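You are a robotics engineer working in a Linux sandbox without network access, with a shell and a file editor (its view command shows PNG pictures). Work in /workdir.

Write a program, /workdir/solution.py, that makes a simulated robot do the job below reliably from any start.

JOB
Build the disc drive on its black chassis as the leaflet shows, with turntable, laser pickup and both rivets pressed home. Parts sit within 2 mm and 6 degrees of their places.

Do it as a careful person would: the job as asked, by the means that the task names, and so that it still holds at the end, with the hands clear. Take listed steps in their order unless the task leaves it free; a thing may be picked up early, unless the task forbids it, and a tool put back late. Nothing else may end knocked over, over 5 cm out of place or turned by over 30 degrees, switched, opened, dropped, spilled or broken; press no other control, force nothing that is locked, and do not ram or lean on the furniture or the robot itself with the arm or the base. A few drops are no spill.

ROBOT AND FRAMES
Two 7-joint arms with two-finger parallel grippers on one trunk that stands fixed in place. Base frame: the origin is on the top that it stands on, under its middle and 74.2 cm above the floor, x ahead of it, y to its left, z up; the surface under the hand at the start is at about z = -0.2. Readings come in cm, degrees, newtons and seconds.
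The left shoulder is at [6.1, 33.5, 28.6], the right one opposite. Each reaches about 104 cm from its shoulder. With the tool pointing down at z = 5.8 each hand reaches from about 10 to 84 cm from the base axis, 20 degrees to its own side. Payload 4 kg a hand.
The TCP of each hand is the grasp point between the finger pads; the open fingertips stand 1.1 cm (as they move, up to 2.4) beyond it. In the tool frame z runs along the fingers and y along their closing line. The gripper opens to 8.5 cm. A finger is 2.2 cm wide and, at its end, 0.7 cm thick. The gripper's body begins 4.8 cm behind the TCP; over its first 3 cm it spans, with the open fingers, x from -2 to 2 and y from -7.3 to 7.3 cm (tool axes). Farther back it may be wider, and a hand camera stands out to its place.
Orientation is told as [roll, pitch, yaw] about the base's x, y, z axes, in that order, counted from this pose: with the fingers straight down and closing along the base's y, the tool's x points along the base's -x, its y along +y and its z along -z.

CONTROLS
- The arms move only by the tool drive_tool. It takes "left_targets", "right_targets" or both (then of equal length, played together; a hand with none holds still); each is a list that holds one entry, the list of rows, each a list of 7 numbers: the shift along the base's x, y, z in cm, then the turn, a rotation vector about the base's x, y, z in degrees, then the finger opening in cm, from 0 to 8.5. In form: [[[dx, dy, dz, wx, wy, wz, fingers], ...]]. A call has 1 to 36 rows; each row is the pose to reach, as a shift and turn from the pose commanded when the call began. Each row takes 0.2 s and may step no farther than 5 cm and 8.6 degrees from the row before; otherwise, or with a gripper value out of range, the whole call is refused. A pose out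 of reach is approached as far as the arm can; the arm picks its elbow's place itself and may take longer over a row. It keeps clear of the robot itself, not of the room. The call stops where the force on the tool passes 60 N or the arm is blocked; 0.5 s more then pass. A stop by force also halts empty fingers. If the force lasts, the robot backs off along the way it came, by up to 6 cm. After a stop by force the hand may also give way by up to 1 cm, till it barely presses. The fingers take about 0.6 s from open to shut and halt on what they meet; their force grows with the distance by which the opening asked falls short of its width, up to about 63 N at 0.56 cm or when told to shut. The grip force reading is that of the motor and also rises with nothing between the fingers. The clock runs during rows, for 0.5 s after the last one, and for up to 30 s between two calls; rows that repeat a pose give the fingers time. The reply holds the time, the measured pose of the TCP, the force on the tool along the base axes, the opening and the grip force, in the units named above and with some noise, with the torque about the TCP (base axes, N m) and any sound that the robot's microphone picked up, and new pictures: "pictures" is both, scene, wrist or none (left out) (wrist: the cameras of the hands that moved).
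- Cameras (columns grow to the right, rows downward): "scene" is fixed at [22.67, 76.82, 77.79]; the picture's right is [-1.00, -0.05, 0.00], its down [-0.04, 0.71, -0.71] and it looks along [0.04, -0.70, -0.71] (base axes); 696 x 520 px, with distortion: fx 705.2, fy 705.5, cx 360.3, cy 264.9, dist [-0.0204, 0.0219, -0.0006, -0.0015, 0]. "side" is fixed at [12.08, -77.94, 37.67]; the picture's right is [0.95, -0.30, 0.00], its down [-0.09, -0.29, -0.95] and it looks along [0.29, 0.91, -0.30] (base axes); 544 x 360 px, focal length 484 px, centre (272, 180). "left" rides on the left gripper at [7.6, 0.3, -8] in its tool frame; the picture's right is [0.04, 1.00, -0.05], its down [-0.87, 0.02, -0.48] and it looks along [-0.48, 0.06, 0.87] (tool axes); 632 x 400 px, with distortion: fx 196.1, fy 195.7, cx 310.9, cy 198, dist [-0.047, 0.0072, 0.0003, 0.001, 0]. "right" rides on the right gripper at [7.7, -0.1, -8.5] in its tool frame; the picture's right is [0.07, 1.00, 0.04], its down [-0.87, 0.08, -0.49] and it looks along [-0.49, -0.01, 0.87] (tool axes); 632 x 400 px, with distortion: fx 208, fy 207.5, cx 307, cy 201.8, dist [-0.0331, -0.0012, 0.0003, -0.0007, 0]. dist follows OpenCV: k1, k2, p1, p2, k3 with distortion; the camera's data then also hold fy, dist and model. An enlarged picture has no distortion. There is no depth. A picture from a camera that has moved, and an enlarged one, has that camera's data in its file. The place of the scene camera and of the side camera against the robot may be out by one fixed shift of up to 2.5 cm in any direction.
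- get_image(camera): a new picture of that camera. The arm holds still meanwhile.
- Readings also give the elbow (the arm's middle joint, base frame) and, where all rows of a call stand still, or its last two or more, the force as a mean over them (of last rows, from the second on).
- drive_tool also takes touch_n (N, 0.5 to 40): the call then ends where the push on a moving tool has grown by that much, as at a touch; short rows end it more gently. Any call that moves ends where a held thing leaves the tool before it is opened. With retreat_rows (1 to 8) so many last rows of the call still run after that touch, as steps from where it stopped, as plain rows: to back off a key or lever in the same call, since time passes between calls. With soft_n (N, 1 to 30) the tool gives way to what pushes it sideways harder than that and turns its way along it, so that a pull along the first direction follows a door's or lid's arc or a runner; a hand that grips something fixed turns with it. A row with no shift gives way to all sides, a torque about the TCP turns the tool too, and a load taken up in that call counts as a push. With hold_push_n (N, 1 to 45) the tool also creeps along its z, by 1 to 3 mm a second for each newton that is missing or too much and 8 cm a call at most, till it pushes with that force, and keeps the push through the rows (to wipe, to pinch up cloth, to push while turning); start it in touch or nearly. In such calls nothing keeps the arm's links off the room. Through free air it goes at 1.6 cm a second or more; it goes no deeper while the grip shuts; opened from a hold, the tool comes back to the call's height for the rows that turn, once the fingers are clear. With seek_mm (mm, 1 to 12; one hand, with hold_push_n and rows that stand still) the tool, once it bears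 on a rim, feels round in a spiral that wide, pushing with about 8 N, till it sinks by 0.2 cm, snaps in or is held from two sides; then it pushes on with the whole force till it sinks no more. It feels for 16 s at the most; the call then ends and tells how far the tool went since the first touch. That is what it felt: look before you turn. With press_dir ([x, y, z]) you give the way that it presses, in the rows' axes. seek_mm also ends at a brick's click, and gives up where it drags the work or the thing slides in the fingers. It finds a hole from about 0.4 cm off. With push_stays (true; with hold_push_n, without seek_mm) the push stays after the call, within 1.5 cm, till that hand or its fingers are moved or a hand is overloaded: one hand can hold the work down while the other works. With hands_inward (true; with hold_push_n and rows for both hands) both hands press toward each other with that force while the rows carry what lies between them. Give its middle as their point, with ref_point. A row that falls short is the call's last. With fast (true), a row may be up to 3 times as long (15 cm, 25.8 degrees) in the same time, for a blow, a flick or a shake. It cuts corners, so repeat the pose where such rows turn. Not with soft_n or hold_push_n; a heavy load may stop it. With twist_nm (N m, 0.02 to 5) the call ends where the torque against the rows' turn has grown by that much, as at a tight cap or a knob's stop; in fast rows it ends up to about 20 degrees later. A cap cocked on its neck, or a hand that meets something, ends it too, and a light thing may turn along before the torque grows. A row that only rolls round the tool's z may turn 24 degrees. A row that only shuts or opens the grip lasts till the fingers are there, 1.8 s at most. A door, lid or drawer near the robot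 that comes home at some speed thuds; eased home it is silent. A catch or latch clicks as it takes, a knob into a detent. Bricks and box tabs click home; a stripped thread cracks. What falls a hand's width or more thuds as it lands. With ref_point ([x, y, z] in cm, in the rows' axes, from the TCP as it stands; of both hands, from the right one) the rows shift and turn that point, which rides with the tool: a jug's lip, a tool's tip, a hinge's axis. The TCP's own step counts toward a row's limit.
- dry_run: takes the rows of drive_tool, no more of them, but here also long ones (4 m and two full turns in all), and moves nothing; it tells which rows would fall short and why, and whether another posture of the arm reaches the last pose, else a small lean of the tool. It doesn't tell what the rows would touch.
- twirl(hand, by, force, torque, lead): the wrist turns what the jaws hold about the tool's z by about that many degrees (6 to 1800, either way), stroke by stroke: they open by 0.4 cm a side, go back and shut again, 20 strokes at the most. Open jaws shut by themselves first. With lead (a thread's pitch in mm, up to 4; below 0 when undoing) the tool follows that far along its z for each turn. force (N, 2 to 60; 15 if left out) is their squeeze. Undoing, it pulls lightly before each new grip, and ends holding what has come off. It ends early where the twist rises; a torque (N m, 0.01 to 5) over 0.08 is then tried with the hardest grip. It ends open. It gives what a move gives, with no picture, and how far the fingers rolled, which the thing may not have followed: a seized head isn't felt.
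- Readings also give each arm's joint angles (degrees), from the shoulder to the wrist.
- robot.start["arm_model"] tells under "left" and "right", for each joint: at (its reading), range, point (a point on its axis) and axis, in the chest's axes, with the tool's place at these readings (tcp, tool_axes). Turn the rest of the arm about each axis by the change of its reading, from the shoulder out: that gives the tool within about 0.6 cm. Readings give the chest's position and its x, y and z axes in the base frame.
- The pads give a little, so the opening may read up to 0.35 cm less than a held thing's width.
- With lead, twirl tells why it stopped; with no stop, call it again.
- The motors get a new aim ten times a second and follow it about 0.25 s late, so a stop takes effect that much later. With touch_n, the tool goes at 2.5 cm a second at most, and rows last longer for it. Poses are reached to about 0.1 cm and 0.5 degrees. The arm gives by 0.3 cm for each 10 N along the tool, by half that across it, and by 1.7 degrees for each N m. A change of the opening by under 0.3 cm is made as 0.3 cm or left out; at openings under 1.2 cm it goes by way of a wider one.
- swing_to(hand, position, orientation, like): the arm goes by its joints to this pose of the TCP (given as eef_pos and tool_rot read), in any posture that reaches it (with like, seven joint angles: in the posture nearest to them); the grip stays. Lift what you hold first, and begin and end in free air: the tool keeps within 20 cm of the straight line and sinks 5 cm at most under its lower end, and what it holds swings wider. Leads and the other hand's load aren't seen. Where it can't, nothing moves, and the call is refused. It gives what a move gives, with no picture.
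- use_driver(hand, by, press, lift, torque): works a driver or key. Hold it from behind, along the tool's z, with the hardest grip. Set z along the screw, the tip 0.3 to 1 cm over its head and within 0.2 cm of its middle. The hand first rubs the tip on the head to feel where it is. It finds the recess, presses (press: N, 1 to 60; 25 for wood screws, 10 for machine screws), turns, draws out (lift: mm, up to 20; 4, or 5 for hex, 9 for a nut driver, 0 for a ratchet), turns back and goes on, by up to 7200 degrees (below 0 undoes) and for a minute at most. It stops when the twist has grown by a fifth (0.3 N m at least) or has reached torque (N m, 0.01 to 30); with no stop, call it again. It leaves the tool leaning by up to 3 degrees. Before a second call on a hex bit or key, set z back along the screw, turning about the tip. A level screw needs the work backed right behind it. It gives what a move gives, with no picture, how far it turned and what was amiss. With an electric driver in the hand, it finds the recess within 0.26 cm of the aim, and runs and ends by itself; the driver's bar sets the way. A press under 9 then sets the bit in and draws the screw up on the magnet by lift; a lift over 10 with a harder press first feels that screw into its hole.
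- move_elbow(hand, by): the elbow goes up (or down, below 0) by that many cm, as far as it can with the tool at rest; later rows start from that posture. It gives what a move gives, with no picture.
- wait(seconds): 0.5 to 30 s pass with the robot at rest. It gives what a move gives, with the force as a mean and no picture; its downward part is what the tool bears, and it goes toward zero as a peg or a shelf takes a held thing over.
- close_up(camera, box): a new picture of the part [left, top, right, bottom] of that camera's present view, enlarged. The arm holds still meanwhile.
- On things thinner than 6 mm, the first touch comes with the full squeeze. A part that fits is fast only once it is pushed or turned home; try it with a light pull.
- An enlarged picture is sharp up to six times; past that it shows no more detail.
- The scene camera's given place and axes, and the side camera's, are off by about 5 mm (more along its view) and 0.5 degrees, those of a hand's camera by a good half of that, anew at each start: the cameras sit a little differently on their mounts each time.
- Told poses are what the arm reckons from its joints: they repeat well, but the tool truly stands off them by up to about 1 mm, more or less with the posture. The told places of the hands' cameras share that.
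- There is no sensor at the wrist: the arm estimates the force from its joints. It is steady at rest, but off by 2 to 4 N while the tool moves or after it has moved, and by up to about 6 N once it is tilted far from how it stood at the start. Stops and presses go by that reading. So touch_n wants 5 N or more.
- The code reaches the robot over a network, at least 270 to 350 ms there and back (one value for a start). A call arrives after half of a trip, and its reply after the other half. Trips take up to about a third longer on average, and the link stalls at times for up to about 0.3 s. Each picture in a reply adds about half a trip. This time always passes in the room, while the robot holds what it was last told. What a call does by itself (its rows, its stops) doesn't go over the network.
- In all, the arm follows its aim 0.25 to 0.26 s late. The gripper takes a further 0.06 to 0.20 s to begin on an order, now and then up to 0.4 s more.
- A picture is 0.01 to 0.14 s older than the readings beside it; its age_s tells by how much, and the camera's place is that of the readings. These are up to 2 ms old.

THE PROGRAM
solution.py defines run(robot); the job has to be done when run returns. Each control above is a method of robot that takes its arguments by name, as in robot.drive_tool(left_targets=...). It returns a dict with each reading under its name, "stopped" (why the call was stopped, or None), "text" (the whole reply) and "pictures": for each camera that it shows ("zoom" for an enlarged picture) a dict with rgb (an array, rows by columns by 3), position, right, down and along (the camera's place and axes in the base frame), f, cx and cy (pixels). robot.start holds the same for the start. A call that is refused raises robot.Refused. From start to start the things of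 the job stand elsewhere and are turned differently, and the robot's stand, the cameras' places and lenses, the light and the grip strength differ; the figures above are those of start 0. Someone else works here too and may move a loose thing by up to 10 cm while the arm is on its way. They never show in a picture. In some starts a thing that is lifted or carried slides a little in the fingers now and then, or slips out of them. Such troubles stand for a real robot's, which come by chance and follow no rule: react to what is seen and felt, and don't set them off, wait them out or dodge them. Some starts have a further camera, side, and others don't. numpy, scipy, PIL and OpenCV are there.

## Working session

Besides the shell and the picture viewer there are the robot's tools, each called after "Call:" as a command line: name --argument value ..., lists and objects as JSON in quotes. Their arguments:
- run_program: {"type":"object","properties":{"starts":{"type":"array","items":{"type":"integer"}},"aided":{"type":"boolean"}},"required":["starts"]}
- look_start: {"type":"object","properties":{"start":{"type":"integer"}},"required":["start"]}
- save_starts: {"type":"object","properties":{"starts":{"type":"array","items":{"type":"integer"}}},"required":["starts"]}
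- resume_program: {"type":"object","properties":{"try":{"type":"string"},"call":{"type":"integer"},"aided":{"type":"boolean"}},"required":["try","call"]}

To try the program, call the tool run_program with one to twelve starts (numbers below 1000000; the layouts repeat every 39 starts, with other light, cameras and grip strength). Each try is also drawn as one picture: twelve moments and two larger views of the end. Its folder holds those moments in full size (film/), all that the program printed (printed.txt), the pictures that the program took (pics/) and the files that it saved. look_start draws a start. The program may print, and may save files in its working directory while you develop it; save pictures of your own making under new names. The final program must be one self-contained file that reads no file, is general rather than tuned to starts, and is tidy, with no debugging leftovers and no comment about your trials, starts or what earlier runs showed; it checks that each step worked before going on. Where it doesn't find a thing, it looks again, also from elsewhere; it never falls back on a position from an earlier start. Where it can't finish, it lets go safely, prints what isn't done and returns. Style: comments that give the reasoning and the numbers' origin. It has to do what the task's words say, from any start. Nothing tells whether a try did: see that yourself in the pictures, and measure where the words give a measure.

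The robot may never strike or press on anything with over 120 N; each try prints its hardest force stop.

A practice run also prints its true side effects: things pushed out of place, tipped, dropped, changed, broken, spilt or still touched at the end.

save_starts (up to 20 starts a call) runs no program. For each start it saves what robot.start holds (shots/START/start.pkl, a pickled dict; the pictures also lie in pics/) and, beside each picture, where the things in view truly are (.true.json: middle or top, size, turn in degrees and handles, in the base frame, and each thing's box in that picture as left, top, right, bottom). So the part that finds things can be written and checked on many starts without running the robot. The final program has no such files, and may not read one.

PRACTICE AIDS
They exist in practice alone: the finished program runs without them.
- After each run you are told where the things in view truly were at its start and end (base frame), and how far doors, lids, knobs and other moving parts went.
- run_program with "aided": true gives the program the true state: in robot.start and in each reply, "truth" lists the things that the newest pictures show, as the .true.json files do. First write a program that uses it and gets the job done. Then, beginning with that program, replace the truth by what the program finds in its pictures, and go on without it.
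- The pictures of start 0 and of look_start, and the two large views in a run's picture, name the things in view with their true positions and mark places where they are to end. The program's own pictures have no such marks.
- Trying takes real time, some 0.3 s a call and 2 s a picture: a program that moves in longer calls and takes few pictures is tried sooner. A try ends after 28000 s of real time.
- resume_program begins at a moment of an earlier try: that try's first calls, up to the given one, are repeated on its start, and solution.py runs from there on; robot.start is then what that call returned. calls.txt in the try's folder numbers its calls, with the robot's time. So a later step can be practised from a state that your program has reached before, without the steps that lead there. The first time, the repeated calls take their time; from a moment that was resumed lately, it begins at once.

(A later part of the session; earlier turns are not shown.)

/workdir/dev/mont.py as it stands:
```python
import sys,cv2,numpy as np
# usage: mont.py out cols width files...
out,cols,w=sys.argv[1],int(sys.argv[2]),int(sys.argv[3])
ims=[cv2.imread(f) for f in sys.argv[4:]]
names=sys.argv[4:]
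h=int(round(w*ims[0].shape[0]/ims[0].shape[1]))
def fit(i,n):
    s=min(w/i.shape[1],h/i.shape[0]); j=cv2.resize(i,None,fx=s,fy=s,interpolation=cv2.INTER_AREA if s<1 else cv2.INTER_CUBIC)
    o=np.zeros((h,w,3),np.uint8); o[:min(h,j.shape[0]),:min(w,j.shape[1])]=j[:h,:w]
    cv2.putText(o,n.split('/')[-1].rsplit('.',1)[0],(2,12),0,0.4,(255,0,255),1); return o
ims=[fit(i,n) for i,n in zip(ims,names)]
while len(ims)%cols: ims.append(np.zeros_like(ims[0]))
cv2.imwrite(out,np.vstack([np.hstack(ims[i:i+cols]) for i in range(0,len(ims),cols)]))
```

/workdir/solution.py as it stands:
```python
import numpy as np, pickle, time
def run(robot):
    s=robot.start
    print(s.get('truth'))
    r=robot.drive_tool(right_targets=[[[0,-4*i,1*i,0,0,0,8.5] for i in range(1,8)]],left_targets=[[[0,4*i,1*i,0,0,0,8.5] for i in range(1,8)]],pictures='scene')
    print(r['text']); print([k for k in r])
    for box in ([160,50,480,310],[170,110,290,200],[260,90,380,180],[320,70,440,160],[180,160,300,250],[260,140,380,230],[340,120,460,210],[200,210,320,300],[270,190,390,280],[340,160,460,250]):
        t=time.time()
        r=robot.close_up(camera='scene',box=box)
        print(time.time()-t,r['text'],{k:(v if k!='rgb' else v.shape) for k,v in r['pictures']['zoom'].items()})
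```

View /workdir/view/m.png

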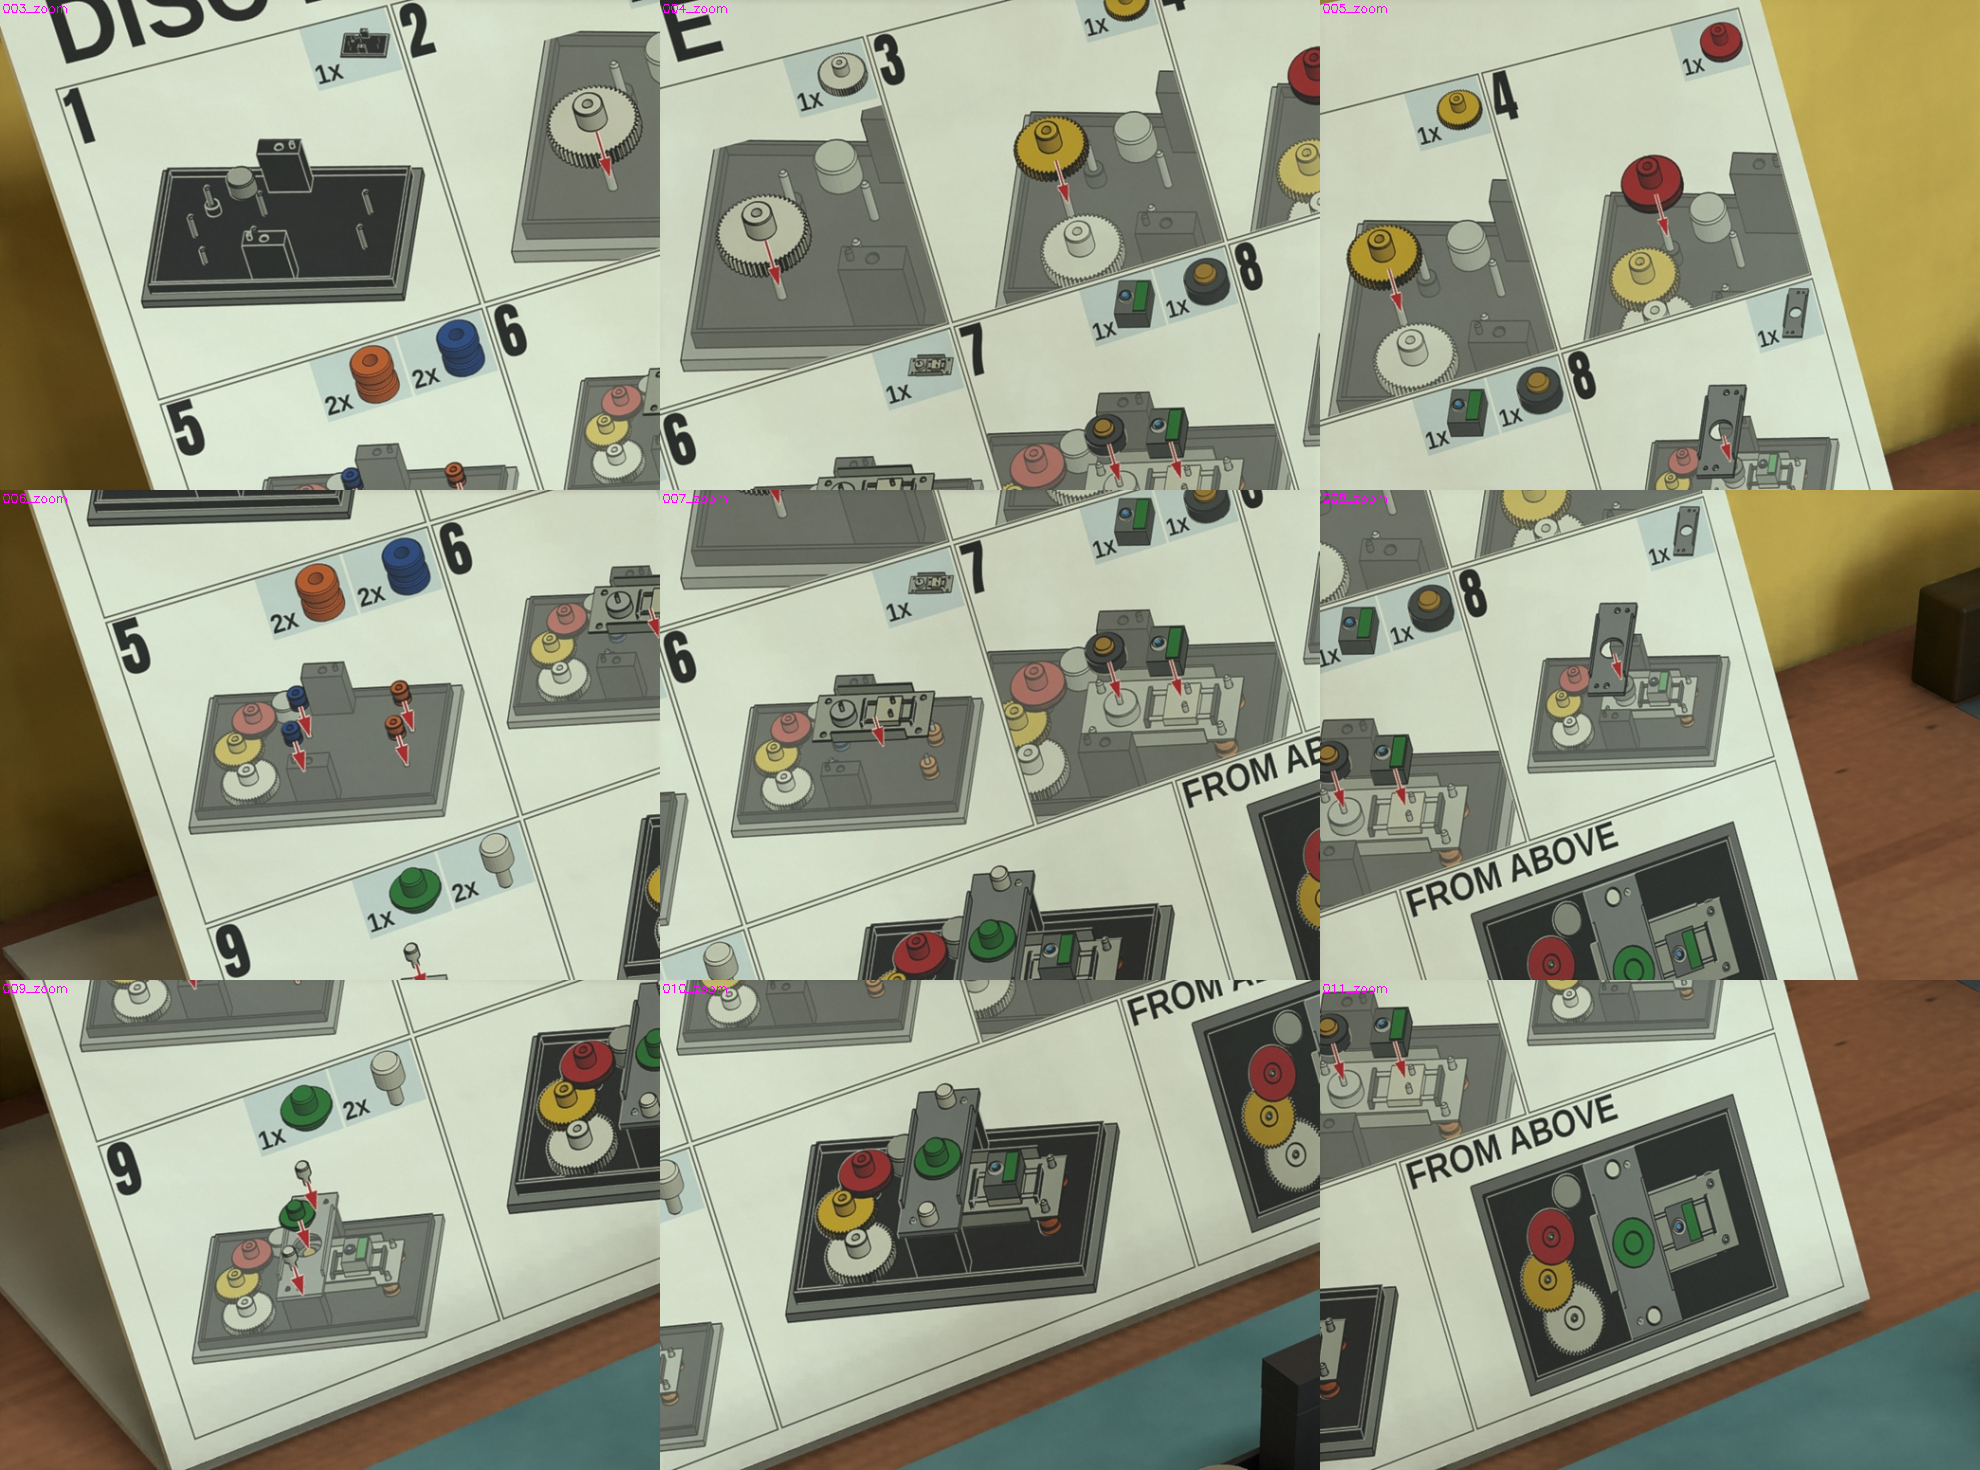

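```bash
cd /workdir; cat > dev/xlib.py <<'E'
import numpy as np, pickle, time, os, sys
from scipy.spatial.transform import Rotation as Rot
DOWN=np.diag([-1.,1,-1])
def rz(d): return Rot.from_euler('z',d,degrees=True).as_matrix()
def ry(d): return Rot.from_euler('y',d,degrees=True).as_matrix()
def rx(d): return Rot.from_euler('x',d,degrees=True).as_matrix()
def proj(c,P):
    P=np.atleast_2d(P)-c['position']; z=P@c['along']; x=P@c['right']/z; y=P@c['down']/z
    if 'dist' in c:
        k1,k2,p1,p2,k3=c['dist']; r2=x*x+y*y; g=1+k1*r2+k2*r2*r2+k3*r2**3
        x,y=x*g+2*p1*x*y+p2*(r2+2*x*x),y*g+p1*(r2+2*y*y)+2*p2*x*y
    return np.c_[c['f']*x+c['cx'],c.get('fy',c['f'])*y+c['cy']]
class X:
    def __init__(s,robot):
        s.r=robot; s.last=robot.start; s.open={'left':8.5,'right':8.5}; s.log=[]
        s.cam={}
        for h in('left','right'):
            c=robot.start['pictures'].get(h) or robot.get_image(camera=h)['pictures'][h]
            p,R=s.pose(h)
            s.cam[h]=dict(c,position=R.T@(c['position']-p),right=R.T@c['right'],down=R.T@c['down'],along=R.T@c['along'])
    def pose(s,h):
        return np.array(s.last[h+'_eef_pos'],float),Rot.from_euler('xyz',s.last[h+'_tool_rot'],degrees=True).as_matrix()@DOWN
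    def say(s,h,tag=''):
        r=s.last
        print(tag,'t',r['clock'],h,r[h+'_eef_pos'],r[h+'_tool_rot'],'F',r[h+'_force'],'T',r[h+'_torque'],'w',r[h+'_width'],r[h+'_gripper_force'],'q',r[h+'_joint angles'],r['stopped'],{k:v for k,v in r.items() if not k.startswith(('left','right','chest','text','clock','pictures','truth','stopped'))})
    def go(s,h,p=None,R=None,w=None,step=4.5,astep=8,hold=0,**kw):
        p0,R0=s.pose(h)
        p=p0 if p is None else np.array(p,float); R=R0 if R is None else R
        if w is not None: s.open[h]=w
        d=p-p0; v=Rot.from_matrix(R@R0.T).as_rotvec(degrees=True)
        n=int(max(1,np.ceil(np.linalg.norm(d)/step),np.ceil(np.linalg.norm(v)/astep)))
        n=min(n,36-hold)
        rows=[[*map(float,d*min(i,n)/n),*map(float,v*min(i,n)/n),s.open[h]] for i in range(1,n+1+hold)]
        t=time.time()
        s.last=s.r.drive_tool(**{h+'_targets':[rows]},**kw)
        p1,R1=s.pose(h)
        s.say(h,'go %.1fs err %s %.2f'%(time.time()-t,np.round(p1-p,2),np.degrees(Rot.from_matrix(R@R1.T).magnitude())))
        return s.last
    def camnow(s,h):
        p,R=s.pose(h); c=s.cam[h]
        return dict(c,position=p+R@c['position'],right=R@c['right'],down=R@c['down'],along=R@c['along'])
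    def zoom(s,h,P,rad,tag=''):
        c=s.camnow(h) if h in s.cam else s.r.start['pictures'][h]
        P=np.array(P,float); H,W=c['rgb'].shape[:2]
        u=proj(c,P)[0]; hh=max(rad*c['f']/((P-c['position'])@c['along']),H/12); ww=hh*W/H
        box=[max(0,u[0]-ww),max(0,u[1]-hh),min(W,u[0]+ww),min(H,u[1]+hh)]
        r=s.r.close_up(camera=h,box=[int(b) for b in box]); z=r['pictures']['zoom']
        s.log.append(dict(z,hand=h,tag=tag,box=box,tool=s.pose(h) if h in s.cam else None,truth=r.get('truth'),width=s.last.get(h+'_width')))
        return z
    def full(s,h,tag=''):
        r=s.r.get_image(camera=h); z=r['pictures'][h]
        s.log.append(dict(z,hand=h,tag=tag,tool=s.pose(h) if h in s.cam else None,truth=r.get('truth'),width=s.last.get(h+'_width')))
        return z
    def save(s,name='log.pkl'): pickle.dump(s.log,open(name,'wb'))
E
cat dev/xlib.py > solution.py; cat >> solution.py <<'E'
def run(robot):
    print(os.getcwd())
    x=X(robot); h='right'
    x.go('left',[40,55,35])
    C=np.array([29.4,3.6,2])
    for yaw in (0,-90,-179):
        R=rz(yaw)@DOWN
        x.go(h,C+[0,0,12]+rz(yaw)@np.array([1,0,0]),R)
        x.full(h,'chassis')
        x.zoom(h,C,9,'chassis')
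        x.zoom(h,C+[0,6,0],5,'chassis')
        x.zoom(h,C+[0,-5,0],5,'chassis')
    for n,P,rad in (('frame',[34.5,-14.7,1.6],6),('turntable',[27.3,-19.6,1.3],2),('bridge',[18,-13.5,1.2],6)):
        P=np.array(P)
        x.go(h,P+[4,0,6],rz(-179)@DOWN)
        x.zoom(h,P,rad,n)
    x.save()
E
```

```text
(no output)
```

Call:
run_program --starts '[3]' --aided true

```text
start 3: the program ran to its end; ended at 23 s after 22 calls; force stops 0; side effects: none; picture: runs/004_start3/film.png
truly, at the start (base frame, cm): rubber damper middle [19.9, 21.1, 1.4], turned -44.0 degrees; rubber damper middle [16.6, 32.4, 1.4], turned -163.0 degrees; rubber damper middle [23.7, 34.7, 0.5], turned 123.0 degrees; rubber damper middle [13.5, 35.2, 0.5], turned 54.0 degrees; motor frame middle [34.5, -14.7, 1.6], turned 87.0 degrees; large gear middle [38.2, 29.2, 1.6], turned 146.0 degrees; double gear middle [40.3, 19.9, 1.9], turned 71.0 degrees; belt pulley middle [16.0, 3.5, 1.8], turned 128.0 degrees; clamp bridge middle [18.0, -13.5, 1.2], turned -178.0 degrees; disc clamper middle [31.4, 18.9, 1.7], turned -13.0 degrees; laser pickup middle [12.2, 11.6, 0.9], turned -54.0 degrees; disc turntable middle [27.3, -19.6, 1.3], turned -129.0 degrees; push rivet middle [19.1, 16.5, 1.3], turned -99.0 degrees; push rivet middle [10.9, -17.7, 0.4], turned -124.0 degrees; disc drive leaflet middle [55.5, 2.7, 13.7], turned -92.0 degrees; drive chassis middle [29.4, 3.6, 3.7], turned -92.0 degrees
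truly, at the end (base frame, cm): rubber damper middle [19.9, 21.1, 1.4], turned -44.0 degrees; rubber damper middle [16.6, 32.4, 1.4], turned -163.0 degrees; rubber damper middle [23.7, 34.7, 0.5], turned 123.0 degrees; rubber damper middle [13.5, 35.2, 0.5], turned 54.0 degrees; motor frame middle [34.5, -14.7, 1.6], turned 87.0 degrees; large gear middle [38.2, 29.2, 1.6], turned 146.0 degrees; double gear middle [40.3, 19.9, 1.9], turned 71.0 degrees; belt pulley middle [16.0, 3.5, 1.8], turned 128.0 degrees; clamp bridge middle [18.0, -13.5, 1.2], turned -178.0 degrees; disc clamper middle [31.4, 18.9, 1.7], turned -13.0 degrees; laser pickup middle [12.2, 11.6, 0.9], turned -54.0 degrees; disc turntable middle [27.3, -19.6, 1.3], turned -129.0 degrees; push rivet middle [19.1, 16.5, 1.3], turned -99.0 degrees; push rivet middle [10.9, -17.7, 0.4], turned -124.0 degrees; drive chassis middle [29.4, 3.6, 3.7], turned -92.0 degrees; teal job board middle [28.4, 3.6, 1.1], turned -92.0 degrees
/workdir/runs/004_start3
go 0.8s err [-0.03  0.06 -0.08] 0.10 t 1.4 left [39.97, 55.06, 34.92] [0.0, -0.2, 0.0] F [-0.1, 0.0, -0.7] T [0.13, -0.2, -0.02] w 8.5 0.1 q [2.0, 15.0, 47.0, 85.4, -11.1, 84.2, -134.8] None {}
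go 1.1s err [-0.02  0.   -0.04] 0.10 t 3.3 right [30.38, 3.6, 13.96] [-0.1, 0.0, 0.0] F [-0.5, -0.9, -0.2] T [0.21, 0.12, 0.13] w 8.5 0.1 q [55.8, 28.8, -0.5, 102.1, 0.5, 49.3, 123.4] None {}
go 2.1s err [ 0.05 -0.04  0.02] 0.14 t 8.4 right [29.45, 2.56, 14.02] [-0.1, 0.1, -90.0] F [-0.9, -0.8, -0.8] T [0.19, -0.13, 0.24] w 8.5 0.0 q [72.8, 28.1, 23.3, 105.5, -14.4, 49.3, 47.5] None {}
go 2.0s err [-0.07  0.03  0.04] 0.30 t 13.5 right [28.33, 3.61, 14.04] [0.2, 0.1, -179.2] F [-1.7, -0.3, 0.9] T [0.16, -0.3, 0.13] w 8.5 0.1 q [90.5, 33.4, 47.3, 105.3, -29.5, 54.6, -29.2] None {}
go 1.5s err [ 0.01  0.03 -0.02] 0.22 t 17.9 right [38.51, -14.67, 7.58] [0.0, -0.2, -178.9] F [-1.8, -0.6, 0.5] T [-0.02, -0.17, 0.11] w 8.5 0.1 q [58.0, 34.0, 40.5, 119.5, -35.3, 39.1, 7.3] None {}
go 1.1s err [ 0.13  0.02 -0.07] 0.22 t 20.4 right [31.43, -19.58, 7.23] [0.0, -0.2, -178.9] F [-0.2, -1.0, 0.1] T [0.18, 0.07, 0.16] w 8.5 0.1 q [58.0, 27.0, 40.1, 135.0, -37.1, 29.1, 13.5] None {}
go 0.9s err [-0.12 -0.06  0.03] 0.41 t 22.3 right [21.88, -13.56, 7.23] [-0.1, 0.4, -179.0] F [0.0, -1.9, -1.4] T [0.32, 0.07, 0.12] w 8.5 0.1 q [81.6, 23.7, 39.8, 141.7, -38.5, 24.1, -7.3] None {}
```

```bash
cd /workdir; ls runs/004_start3/pics/*.png | tr '\n' ' '; P=runs/004_start3/pics; python3 dev/mont.py view/m.png 3 632 $P/009_right.png $P/01[0-5]_zoom.png $P/00[78]_zoom.png
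```

```text
runs/004_start3/pics/000_left.png runs/004_start3/pics/000_right.png runs/004_start3/pics/000_scene.png runs/004_start3/pics/000_side.png runs/004_start3/pics/003_right.png runs/004_start3/pics/004_zoom.png runs/004_start3/pics/005_zoom.png runs/004_start3/pics/006_zoom.png runs/004_start3/pics/009_right.png runs/004_start3/pics/010_zoom.png runs/004_start3/pics/011_zoom.png runs/004_start3/pics/012_zoom.png runs/004_start3/pics/015_right.png runs/004_start3/pics/016_zoom.png runs/004_start3/pics/017_zoom.png runs/004_start3/pics/018_zoom.png runs/004_start3/pics/021_zoom.png runs/004_start3/pics/024_zoom.png runs/004_start3/pics/026_zoom.png [ WARN:0@0.037] global loadsave.cpp:275 findDecoder imread_('runs/004_start3/pics/00[78]_zoom.png'): can't open/read file: check file path/integrity
Traceback (most recent call last):
  File "/workdir/dev/mont.py", line 11, in <module>
    ims=[fit(i,n) for i,n in zip(ims,names)]
         ~~~^^^^^
  File "/workdir/dev/mont.py", line 8, in fit
    s=min(w/i.shape[1],h/i.shape[0]); j=cv2.resize(i,None,fx=s,fy=s,interpolation=cv2.INTER_AREA if s<1 else cv2.INTER_CUBIC)
            ^^^^^^^
AttributeError: 'NoneType' object has no attribute 'shape'
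```

View /workdir/view/m.png

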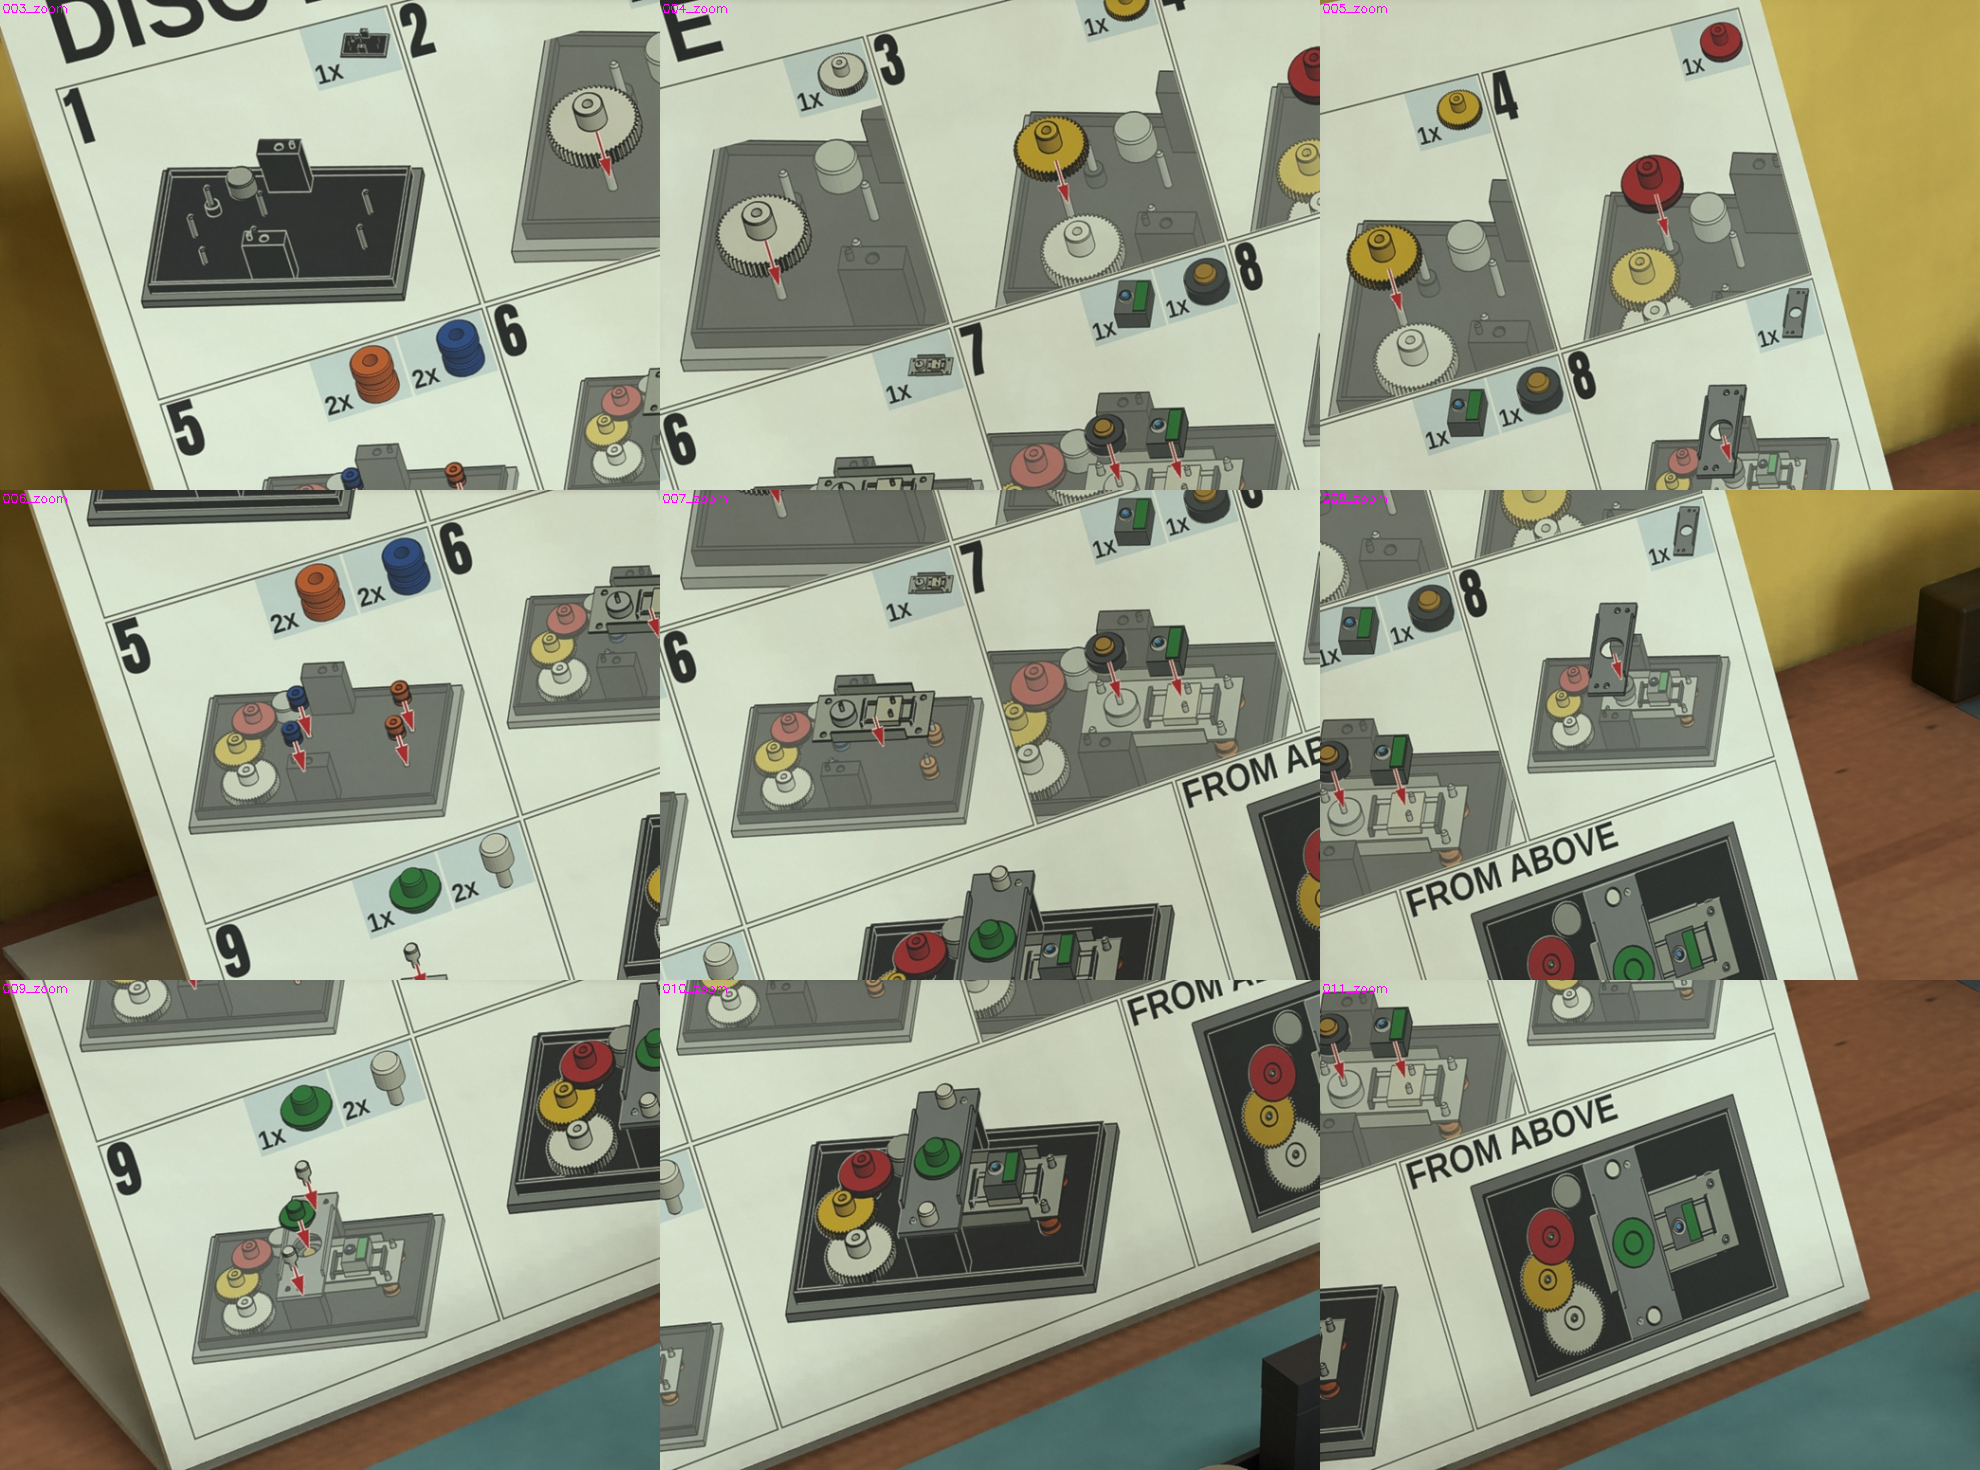

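```bash
cd /workdir; sed -i 's/^ims=\[cv2.imread/import os\nif os.path.exists(out): os.remove(out)\nims=[cv2.imread/' dev/mont.py; P=runs/004_start3/pics; python3 dev/mont.py view/m.png 3 632 $P/015_right.png $P/01[0678]_zoom.png $P/005_zoom.png $P/02*_zoom.png
```

```text
(no output)
```

View /workdir/view/m.png

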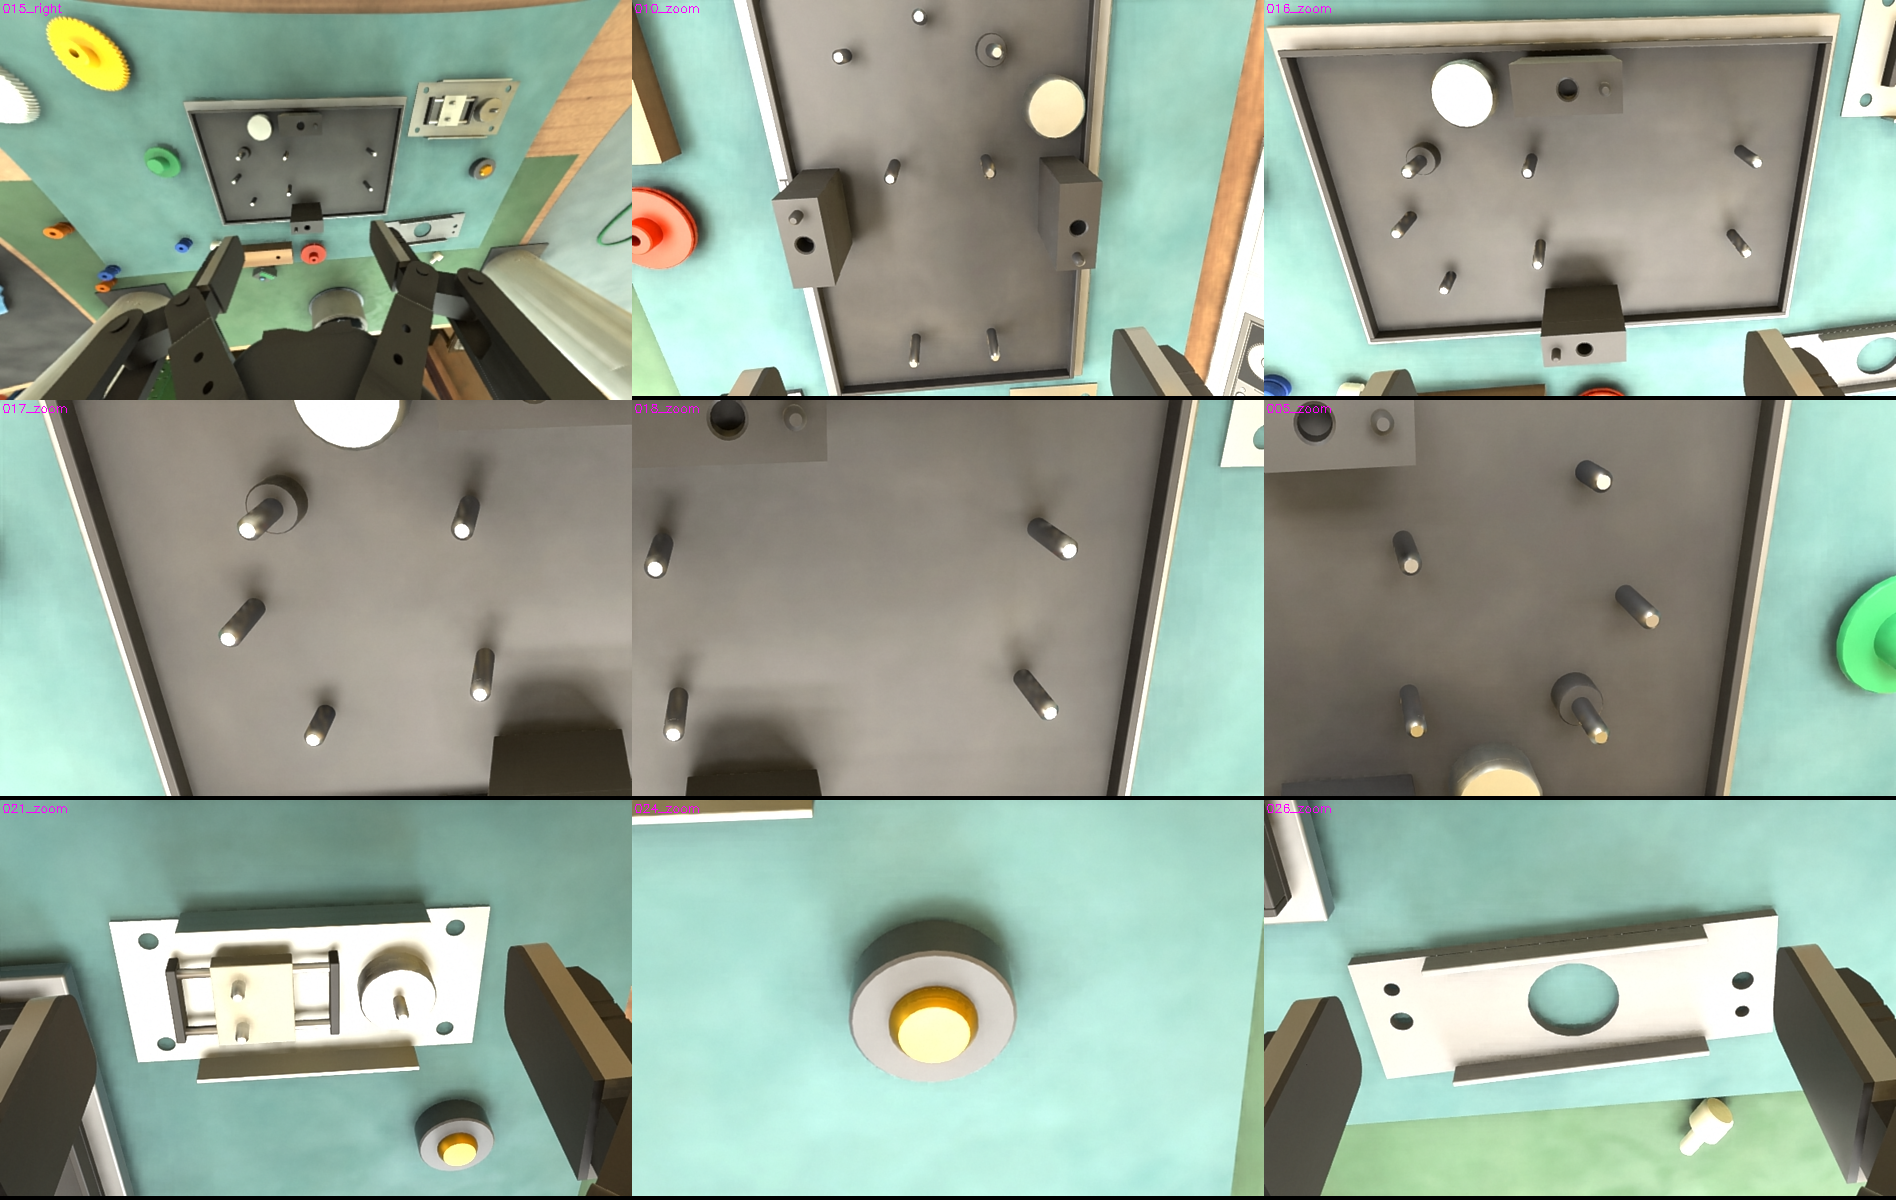

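```bash
cd /workdir; cat > dev/kin0.py <<'E'
import numpy as np, pickle
from scipy.spatial.transform import Rotation as Rot
class Kin:
    def __init__(s,m,chest):
        s.at=np.array(m['at']); s.pt=np.array(m['point'])+chest; s.ax=np.array(m['axis']); s.ax/=np.linalg.norm(s.ax,axis=1)[:,None]
        s.tcp=np.array(m['tcp'])+chest; s.R=np.array(m['tool_axes']).T; s.rng=np.array(m['range'])
    def fk(s,q):
        R=np.eye(3); t=np.zeros(3); P=[];A=[]
        for i in range(7):
            P.append(R@s.pt[i]+t);A.append(R@s.ax[i])
            Ri=Rot.from_rotvec(s.ax[i]*np.radians(q[i]-s.at[i])).as_matrix()
            t=t+R@(s.pt[i]-Ri@s.pt[i]); R=R@Ri
        return R@s.tcp+t,R@s.R,np.array(P),np.array(A)
    def track(s,q,p,R,n=30,lock3=False):
        p0,R0,_,_=s.fk(q); v=Rot.from_matrix(R@R0.T).as_rotvec(); q=np.array(q,float)
        for i in list(range(1,n+1))+[n,n,n]:
            pt=p0+(p-p0)*i/n; Rt=Rot.from_rotvec(v*i/n).as_matrix()@R0
            pc,Rc,P,A=s.fk(q); J=np.r_[np.cross(A,pc-P).T/100,A.T]
            if lock3: J[:,2]=0
            e=np.r_[(pt-pc)/100,Rot.from_matrix(Rt@Rc.T).as_rotvec()]
            q+=np.degrees(J.T@np.linalg.solve(J@J.T+1e-5*np.eye(6),e))
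        return q
E
cat > dev/t.py <<'E'
import sys; sys.path.insert(0,'dev')
from kin0 import *; from xlib import *
np.set_printoptions(precision=2,suppress=True,linewidth=150)
s=pickle.load(open('shots/3/start.pkl','rb'))
for h in ('left','right'):
    k=Kin(s['arm_model'][h],np.array(s['chest position']))
    for a in k.fk(np.zeros(7)): print(a.T)
q=k.at
for p,yaw,qq in (([30.38,3.6,13.96],0,[55.8, 28.8, -0.5, 102.1, 0.5, 49.3, 123.4]),([29.45, 2.56, 14.02],-90,[72.8, 28.1, 23.3, 105.5, -14.4, 49.3, 47.5]),([28.33, 3.61, 14.04],-179,[90.5, 33.4, 47.3, 105.3, -29.5, 54.6, -29.2]),([38.51, -14.67, 7.58],-179,[58.0, 34.0, 40.5, 119.5, -35.3, 39.1, 7.3]),([31.43, -19.58, 7.23],-179,[58.0, 27.0, 40.1, 135.0, -37.1, 29.1, 13.5]),([21.88, -13.56, 7.23],-179,[81.6, 23.7, 39.8, 141.7, -38.5, 24.1, -7.3])):
    print(k.track(q,np.array(p),rz(yaw)@DOWN),qq,k.fk(qq)[0]-p); q=qq
E
python3 dev/t.py
```

```text
[  6.02  32.87 133.04]
[[-1. -0. -0.]
 [ 0. -1.  0.]
 [-0.  0.  1.]]
[[  6.02   6.02   6.02   6.02   6.01   6.01   6.02]
 [ 33.    33.54  34.18  33.54  32.89  32.88  32.87]
 [ 15.74  28.57  49.61  70.65  91.49 102.09 118.83]]
[[ 0. -0.  0. -0. -0. -0. -0.]
 [ 0.  1. -0.  1. -0.  1.  0.]
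 [-1.  0.  1. -0.  1. -0.  1.]]
[  6.03 -32.86 133.03]
[[-1. -0.  0.]
 [ 0. -1.  0.]
 [ 0.  0.  1.]]
[[  6.02   6.02   6.02   6.03   6.02   6.02   6.03]
 [-33.   -33.54 -34.18 -33.54 -32.91 -32.89 -32.86]
 [ 15.74  28.57  49.61  70.65  91.48 102.08 118.83]]
[[ 0. -0. -0. -0. -0. -0. -0.]
 [ 0.  1. -0.  1. -0.  1. -0.]
 [ 1.  0. -1. -0. -1. -0. -1.]]
[ 55.91  28.69  -0.37 102.2    0.23  49.1  123.61] [55.8, 28.8, -0.5, 102.1, 0.5, 49.3, 123.4] [ 0.05 -0.09 -0.04]
[ 72.91  28.06  23.27 105.49 -14.2   49.3   47.24] [72.8, 28.1, 23.3, 105.5, -14.4, 49.3, 47.5] [ 0.02 -0.01 -0.03]
[ 90.36  33.2   47.26 105.49 -29.63  54.43 -28.89] [90.5, 33.4, 47.3, 105.3, -29.5, 54.6, -29.2] [-0.03  0.04 -0.05]
[ 58.42  34.    40.93 119.76 -35.69  38.9    7.5 ] [58.0, 34.0, 40.5, 119.5, -35.3, 39.1, 7.3] [ 0.04  0.01 -0.  ]
[ 57.73  26.77  39.64 135.19 -36.88  28.61  13.12] [58.0, 27.0, 40.1, 135.0, -37.1, 29.1, 13.5] [-0.01  0.02 -0.01]
[ 82.11  24.03  40.96 141.48 -39.14  25.02  -6.3 ] [81.6, 23.7, 39.8, 141.7, -38.5, 24.1, -7.3] [ 0.01  0.04 -0.01]
```

```bash
cd /workdir; cat >> dev/xlib.py <<'E'
    def ik(s,h,p,R,psi=0):
        sg=np.array([-1,1,1,1,1,1,1] if h=='left' else [1,1,-1,1,-1,1,1]); S=np.array([6.02,33 if h=='left' else -33,28.57])
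        W=p-30.95*R[:,2]-S; d=np.linalg.norm(W); a,b=42.08,31.44; u=W/d
        up=np.array([0,0,1.])-u*u[2]; up/=np.linalg.norm(up); up=Rot.from_rotvec(u*np.radians(psi)).apply(up)
        l=(a*a-b*b+d*d)/(2*d); E=u*l+up*np.sqrt(max(a*a-l*l,0))
        q1=np.degrees(np.arctan2(E[1],E[0])); q2=np.degrees(np.arccos(E[2]/a))
        if E[:2]@W[:2]<0: q1=(q1+360)%360-180; q2=-q2
        R2=rz(q1)@ry(q2); f=R2.T@(W-E)/b; q3=np.degrees(np.arctan2(f[1],f[0])); q4=np.degrees(np.arccos(np.clip(f[2],-1,1)))
        M=(R2@rz(q3)@ry(q4)).T@R@rz(180); e=Rot.from_matrix(M).as_euler('ZYZ',degrees=True)
        if abs(e[0])>120: e=np.array([(e[0]+360)%360-180,-e[1],(e[2]+360)%360-180])
        return np.r_[q1,q2,q3,q4,e]*sg
    def swing(s,h,p,R,psi=0):
        p=np.array(p,float); q=s.ik(h,p,R,psi); t=time.time()
        try:
            s.last=s.r.swing_to(hand=h,position=[float(v) for v in p],orientation=[float(v) for v in Rot.from_matrix(R@DOWN.T).as_euler('xyz',degrees=True)],like=[float(v) for v in q])
            s.say(h,'swing %.1fs like %s'%(time.time()-t,q.round()))
        except s.r.Refused as e: print('REFUSED',e,q.round())
def tip(w): return 2.4+5.7*(np.sqrt(1-(-0.103+w/11.4)**2)-1)
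E
python3 - <<'E'
import re
s=open('/workdir/dev/xlib.py').read()
s=s.replace("        print(tag,'t',r['clock'],h,","        print(tag,'t',r['clock'],h[0],").replace("'truth','stopped'))})","'truth','stopped'))},file=open('log.txt','a'))")
open('/workdir/dev/xlib.py','w').write(s)
E
cat dev/xlib.py > solution.py; cat >> solution.py <<'E'
def run(robot):
    x=X(robot)
    L=[('large gear',[48.9,9.2],1.2,1.5,4,0),('double gear',[42.1,1.3],1.7,1.5,4,0),('pulley',[36.1,-.9],1.5,1.5,4,0),('clamper',[26,.7],1.4,1.5,4,0),('damper',[40.6,8.2],.6,1.6,4,0),('rivet',[20,3.2],.9,.6,3,0)]
    Rr=[('pickup',[30.1,-37.3],.8,2.4,5,-138),('frame',[41.6,-38.9],.6,5.6,8,-36)]
    for h,o,sg,items in(('left','right',1,L),('right','left',-1,Rr)):
        x.swing(o,[42,-sg*22,25],rx(sg*60)@rz(-sg*-90)@DOWN) if False else None
        # observer: tool leans toward the other arm, camera on top
        Ro=rx(sg*60)@rz(-sg*90)@DOWN
        for n,xy,zt,w,wo,yaw in items:
            x.swing(o,[42,-sg*25,30],Ro)
            R=rz(yaw)@DOWN; z=zt+tip(w)
            x.swing(h,[*xy,14],R); x.go(h,[*xy,z+4],R,w=wo,hold=2); x.zoom(h,[*xy,zt],3 if n!='frame' else 6,n)
            x.go(h,[*xy,z],R,step=1,touch_n=8); x.go(h,w=0); x.go(h,[*xy,14],R)
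            x.zoom(h,[*xy,14-tip(w)],3 if n!='frame' else 6,n+' held')
            for tilt in (30,90):
                Rh=rx(-sg*tilt)@rz(sg*90)@DOWN
                P=np.array([42,sg*8,33.])
                x.swing(h,P-Rh[:,2]*tip(w),Rh)
                if tilt==30:
                    x.swing(o,P-Ro@np.array([7.6,0,8.]),Ro)
                x.zoom(o,P,2.2 if n!='frame' else 5,n+' tilt%d'%tilt)
            x.swing(o,[42,-sg*25,30],Ro)
            x.swing(h,[*xy,14],R); x.go(h,[*xy,z+1],R);x.go(h,[*xy,z],R,touch_n=8); x.go(h,w=wo); x.go(h,[*xy,14],R)
        x.swing(h,[42,sg*25,30],DOWN)
    x.save()
E
```

```text
(no output)
```

Call:
run_program --starts '[2]' --aided true

```text
start 2: the program ran to its end; ended at 335 s after 154 calls; force stops 2, the hardest at 66 N; side effects: none; picture: runs/005_start2/film.png
truly, at the start (base frame, cm): rubber damper middle [31.1, 12.9, 0.0], turned -59.0 degrees; rubber damper middle [40.6, 8.2, 0.9], turned -88.0 degrees; rubber damper middle [27.1, 7.0, 0.9], turned 49.0 degrees; rubber damper middle [30.0, -4.0, 0.9], turned -77.0 degrees; motor frame middle [41.6, -38.9, 1.1], turned -36.0 degrees; large gear middle [48.9, 9.2, 1.1], turned 55.0 degrees; double gear middle [42.1, 1.3, 1.4], turned -15.0 degrees; belt pulley middle [36.1, -0.9, 1.3], turned 106.0 degrees; clamp bridge middle [24.7, -33.8, 0.7], turned -179.0 degrees; disc clamper middle [26.0, 0.7, 1.2], turned -61.0 degrees; laser pickup middle [30.1, -37.3, 0.9], turned -48.0 degrees; disc turntable middle [20.1, -21.7, 0.8], turned -52.0 degrees; push rivet middle [20.0, 3.2, 0.4], turned -18.0 degrees; push rivet middle [17.5, -7.6, -0.1], turned -36.0 degrees; disc drive leaflet middle [61.6, -17.9, 12.4], turned -94.0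 degrees; drive chassis middle [35.8, -17.4, 3.2], turned -92.0 degrees
truly, at the end (base frame, cm): rubber damper middle [31.1, 12.9, 0.0], turned -59.0 degrees; rubber damper middle [40.5, 8.3, 0.9], turned -87.0 degrees; rubber damper middle [27.1, 7.0, 0.9], turned 49.0 degrees; rubber damper middle [30.0, -4.0, 0.9], turned -77.0 degrees; motor frame middle [41.5, -39.0, 1.1], turned -37.0 degrees; large gear middle [53.6, 6.4, 1.2], turned 83.0 degrees; double gear middle [42.1, 1.2, 1.4], turned -14.0 degrees; belt pulley middle [36.1, -0.9, 1.3], turned 105.0 degrees; clamp bridge middle [24.7, -33.8, 0.7], turned -179.0 degrees; disc clamper middle [26.0, 0.8, 1.2], turned -60.0 degrees; laser pickup middle [30.1, -37.3, 0.9], turned -48.0 degrees; disc turntable middle [20.1, -21.7, 0.8], turned -52.0 degrees; push rivet middle [19.9, 3.1, 0.4], turned -19.0 degrees; push rivet middle [17.5, -7.6, -0.1], turned -36.0 degrees; disc drive leaflet middle [50.6, -15.1, 5.3], turned -63.0 degrees; drive chassis middle [35.8, -17.4, 3.2], turned -92.0 degrees
REFUSED it found no way there; nothing moved [ -13.   37.    0.  121.  -78.   95. -159.]
```

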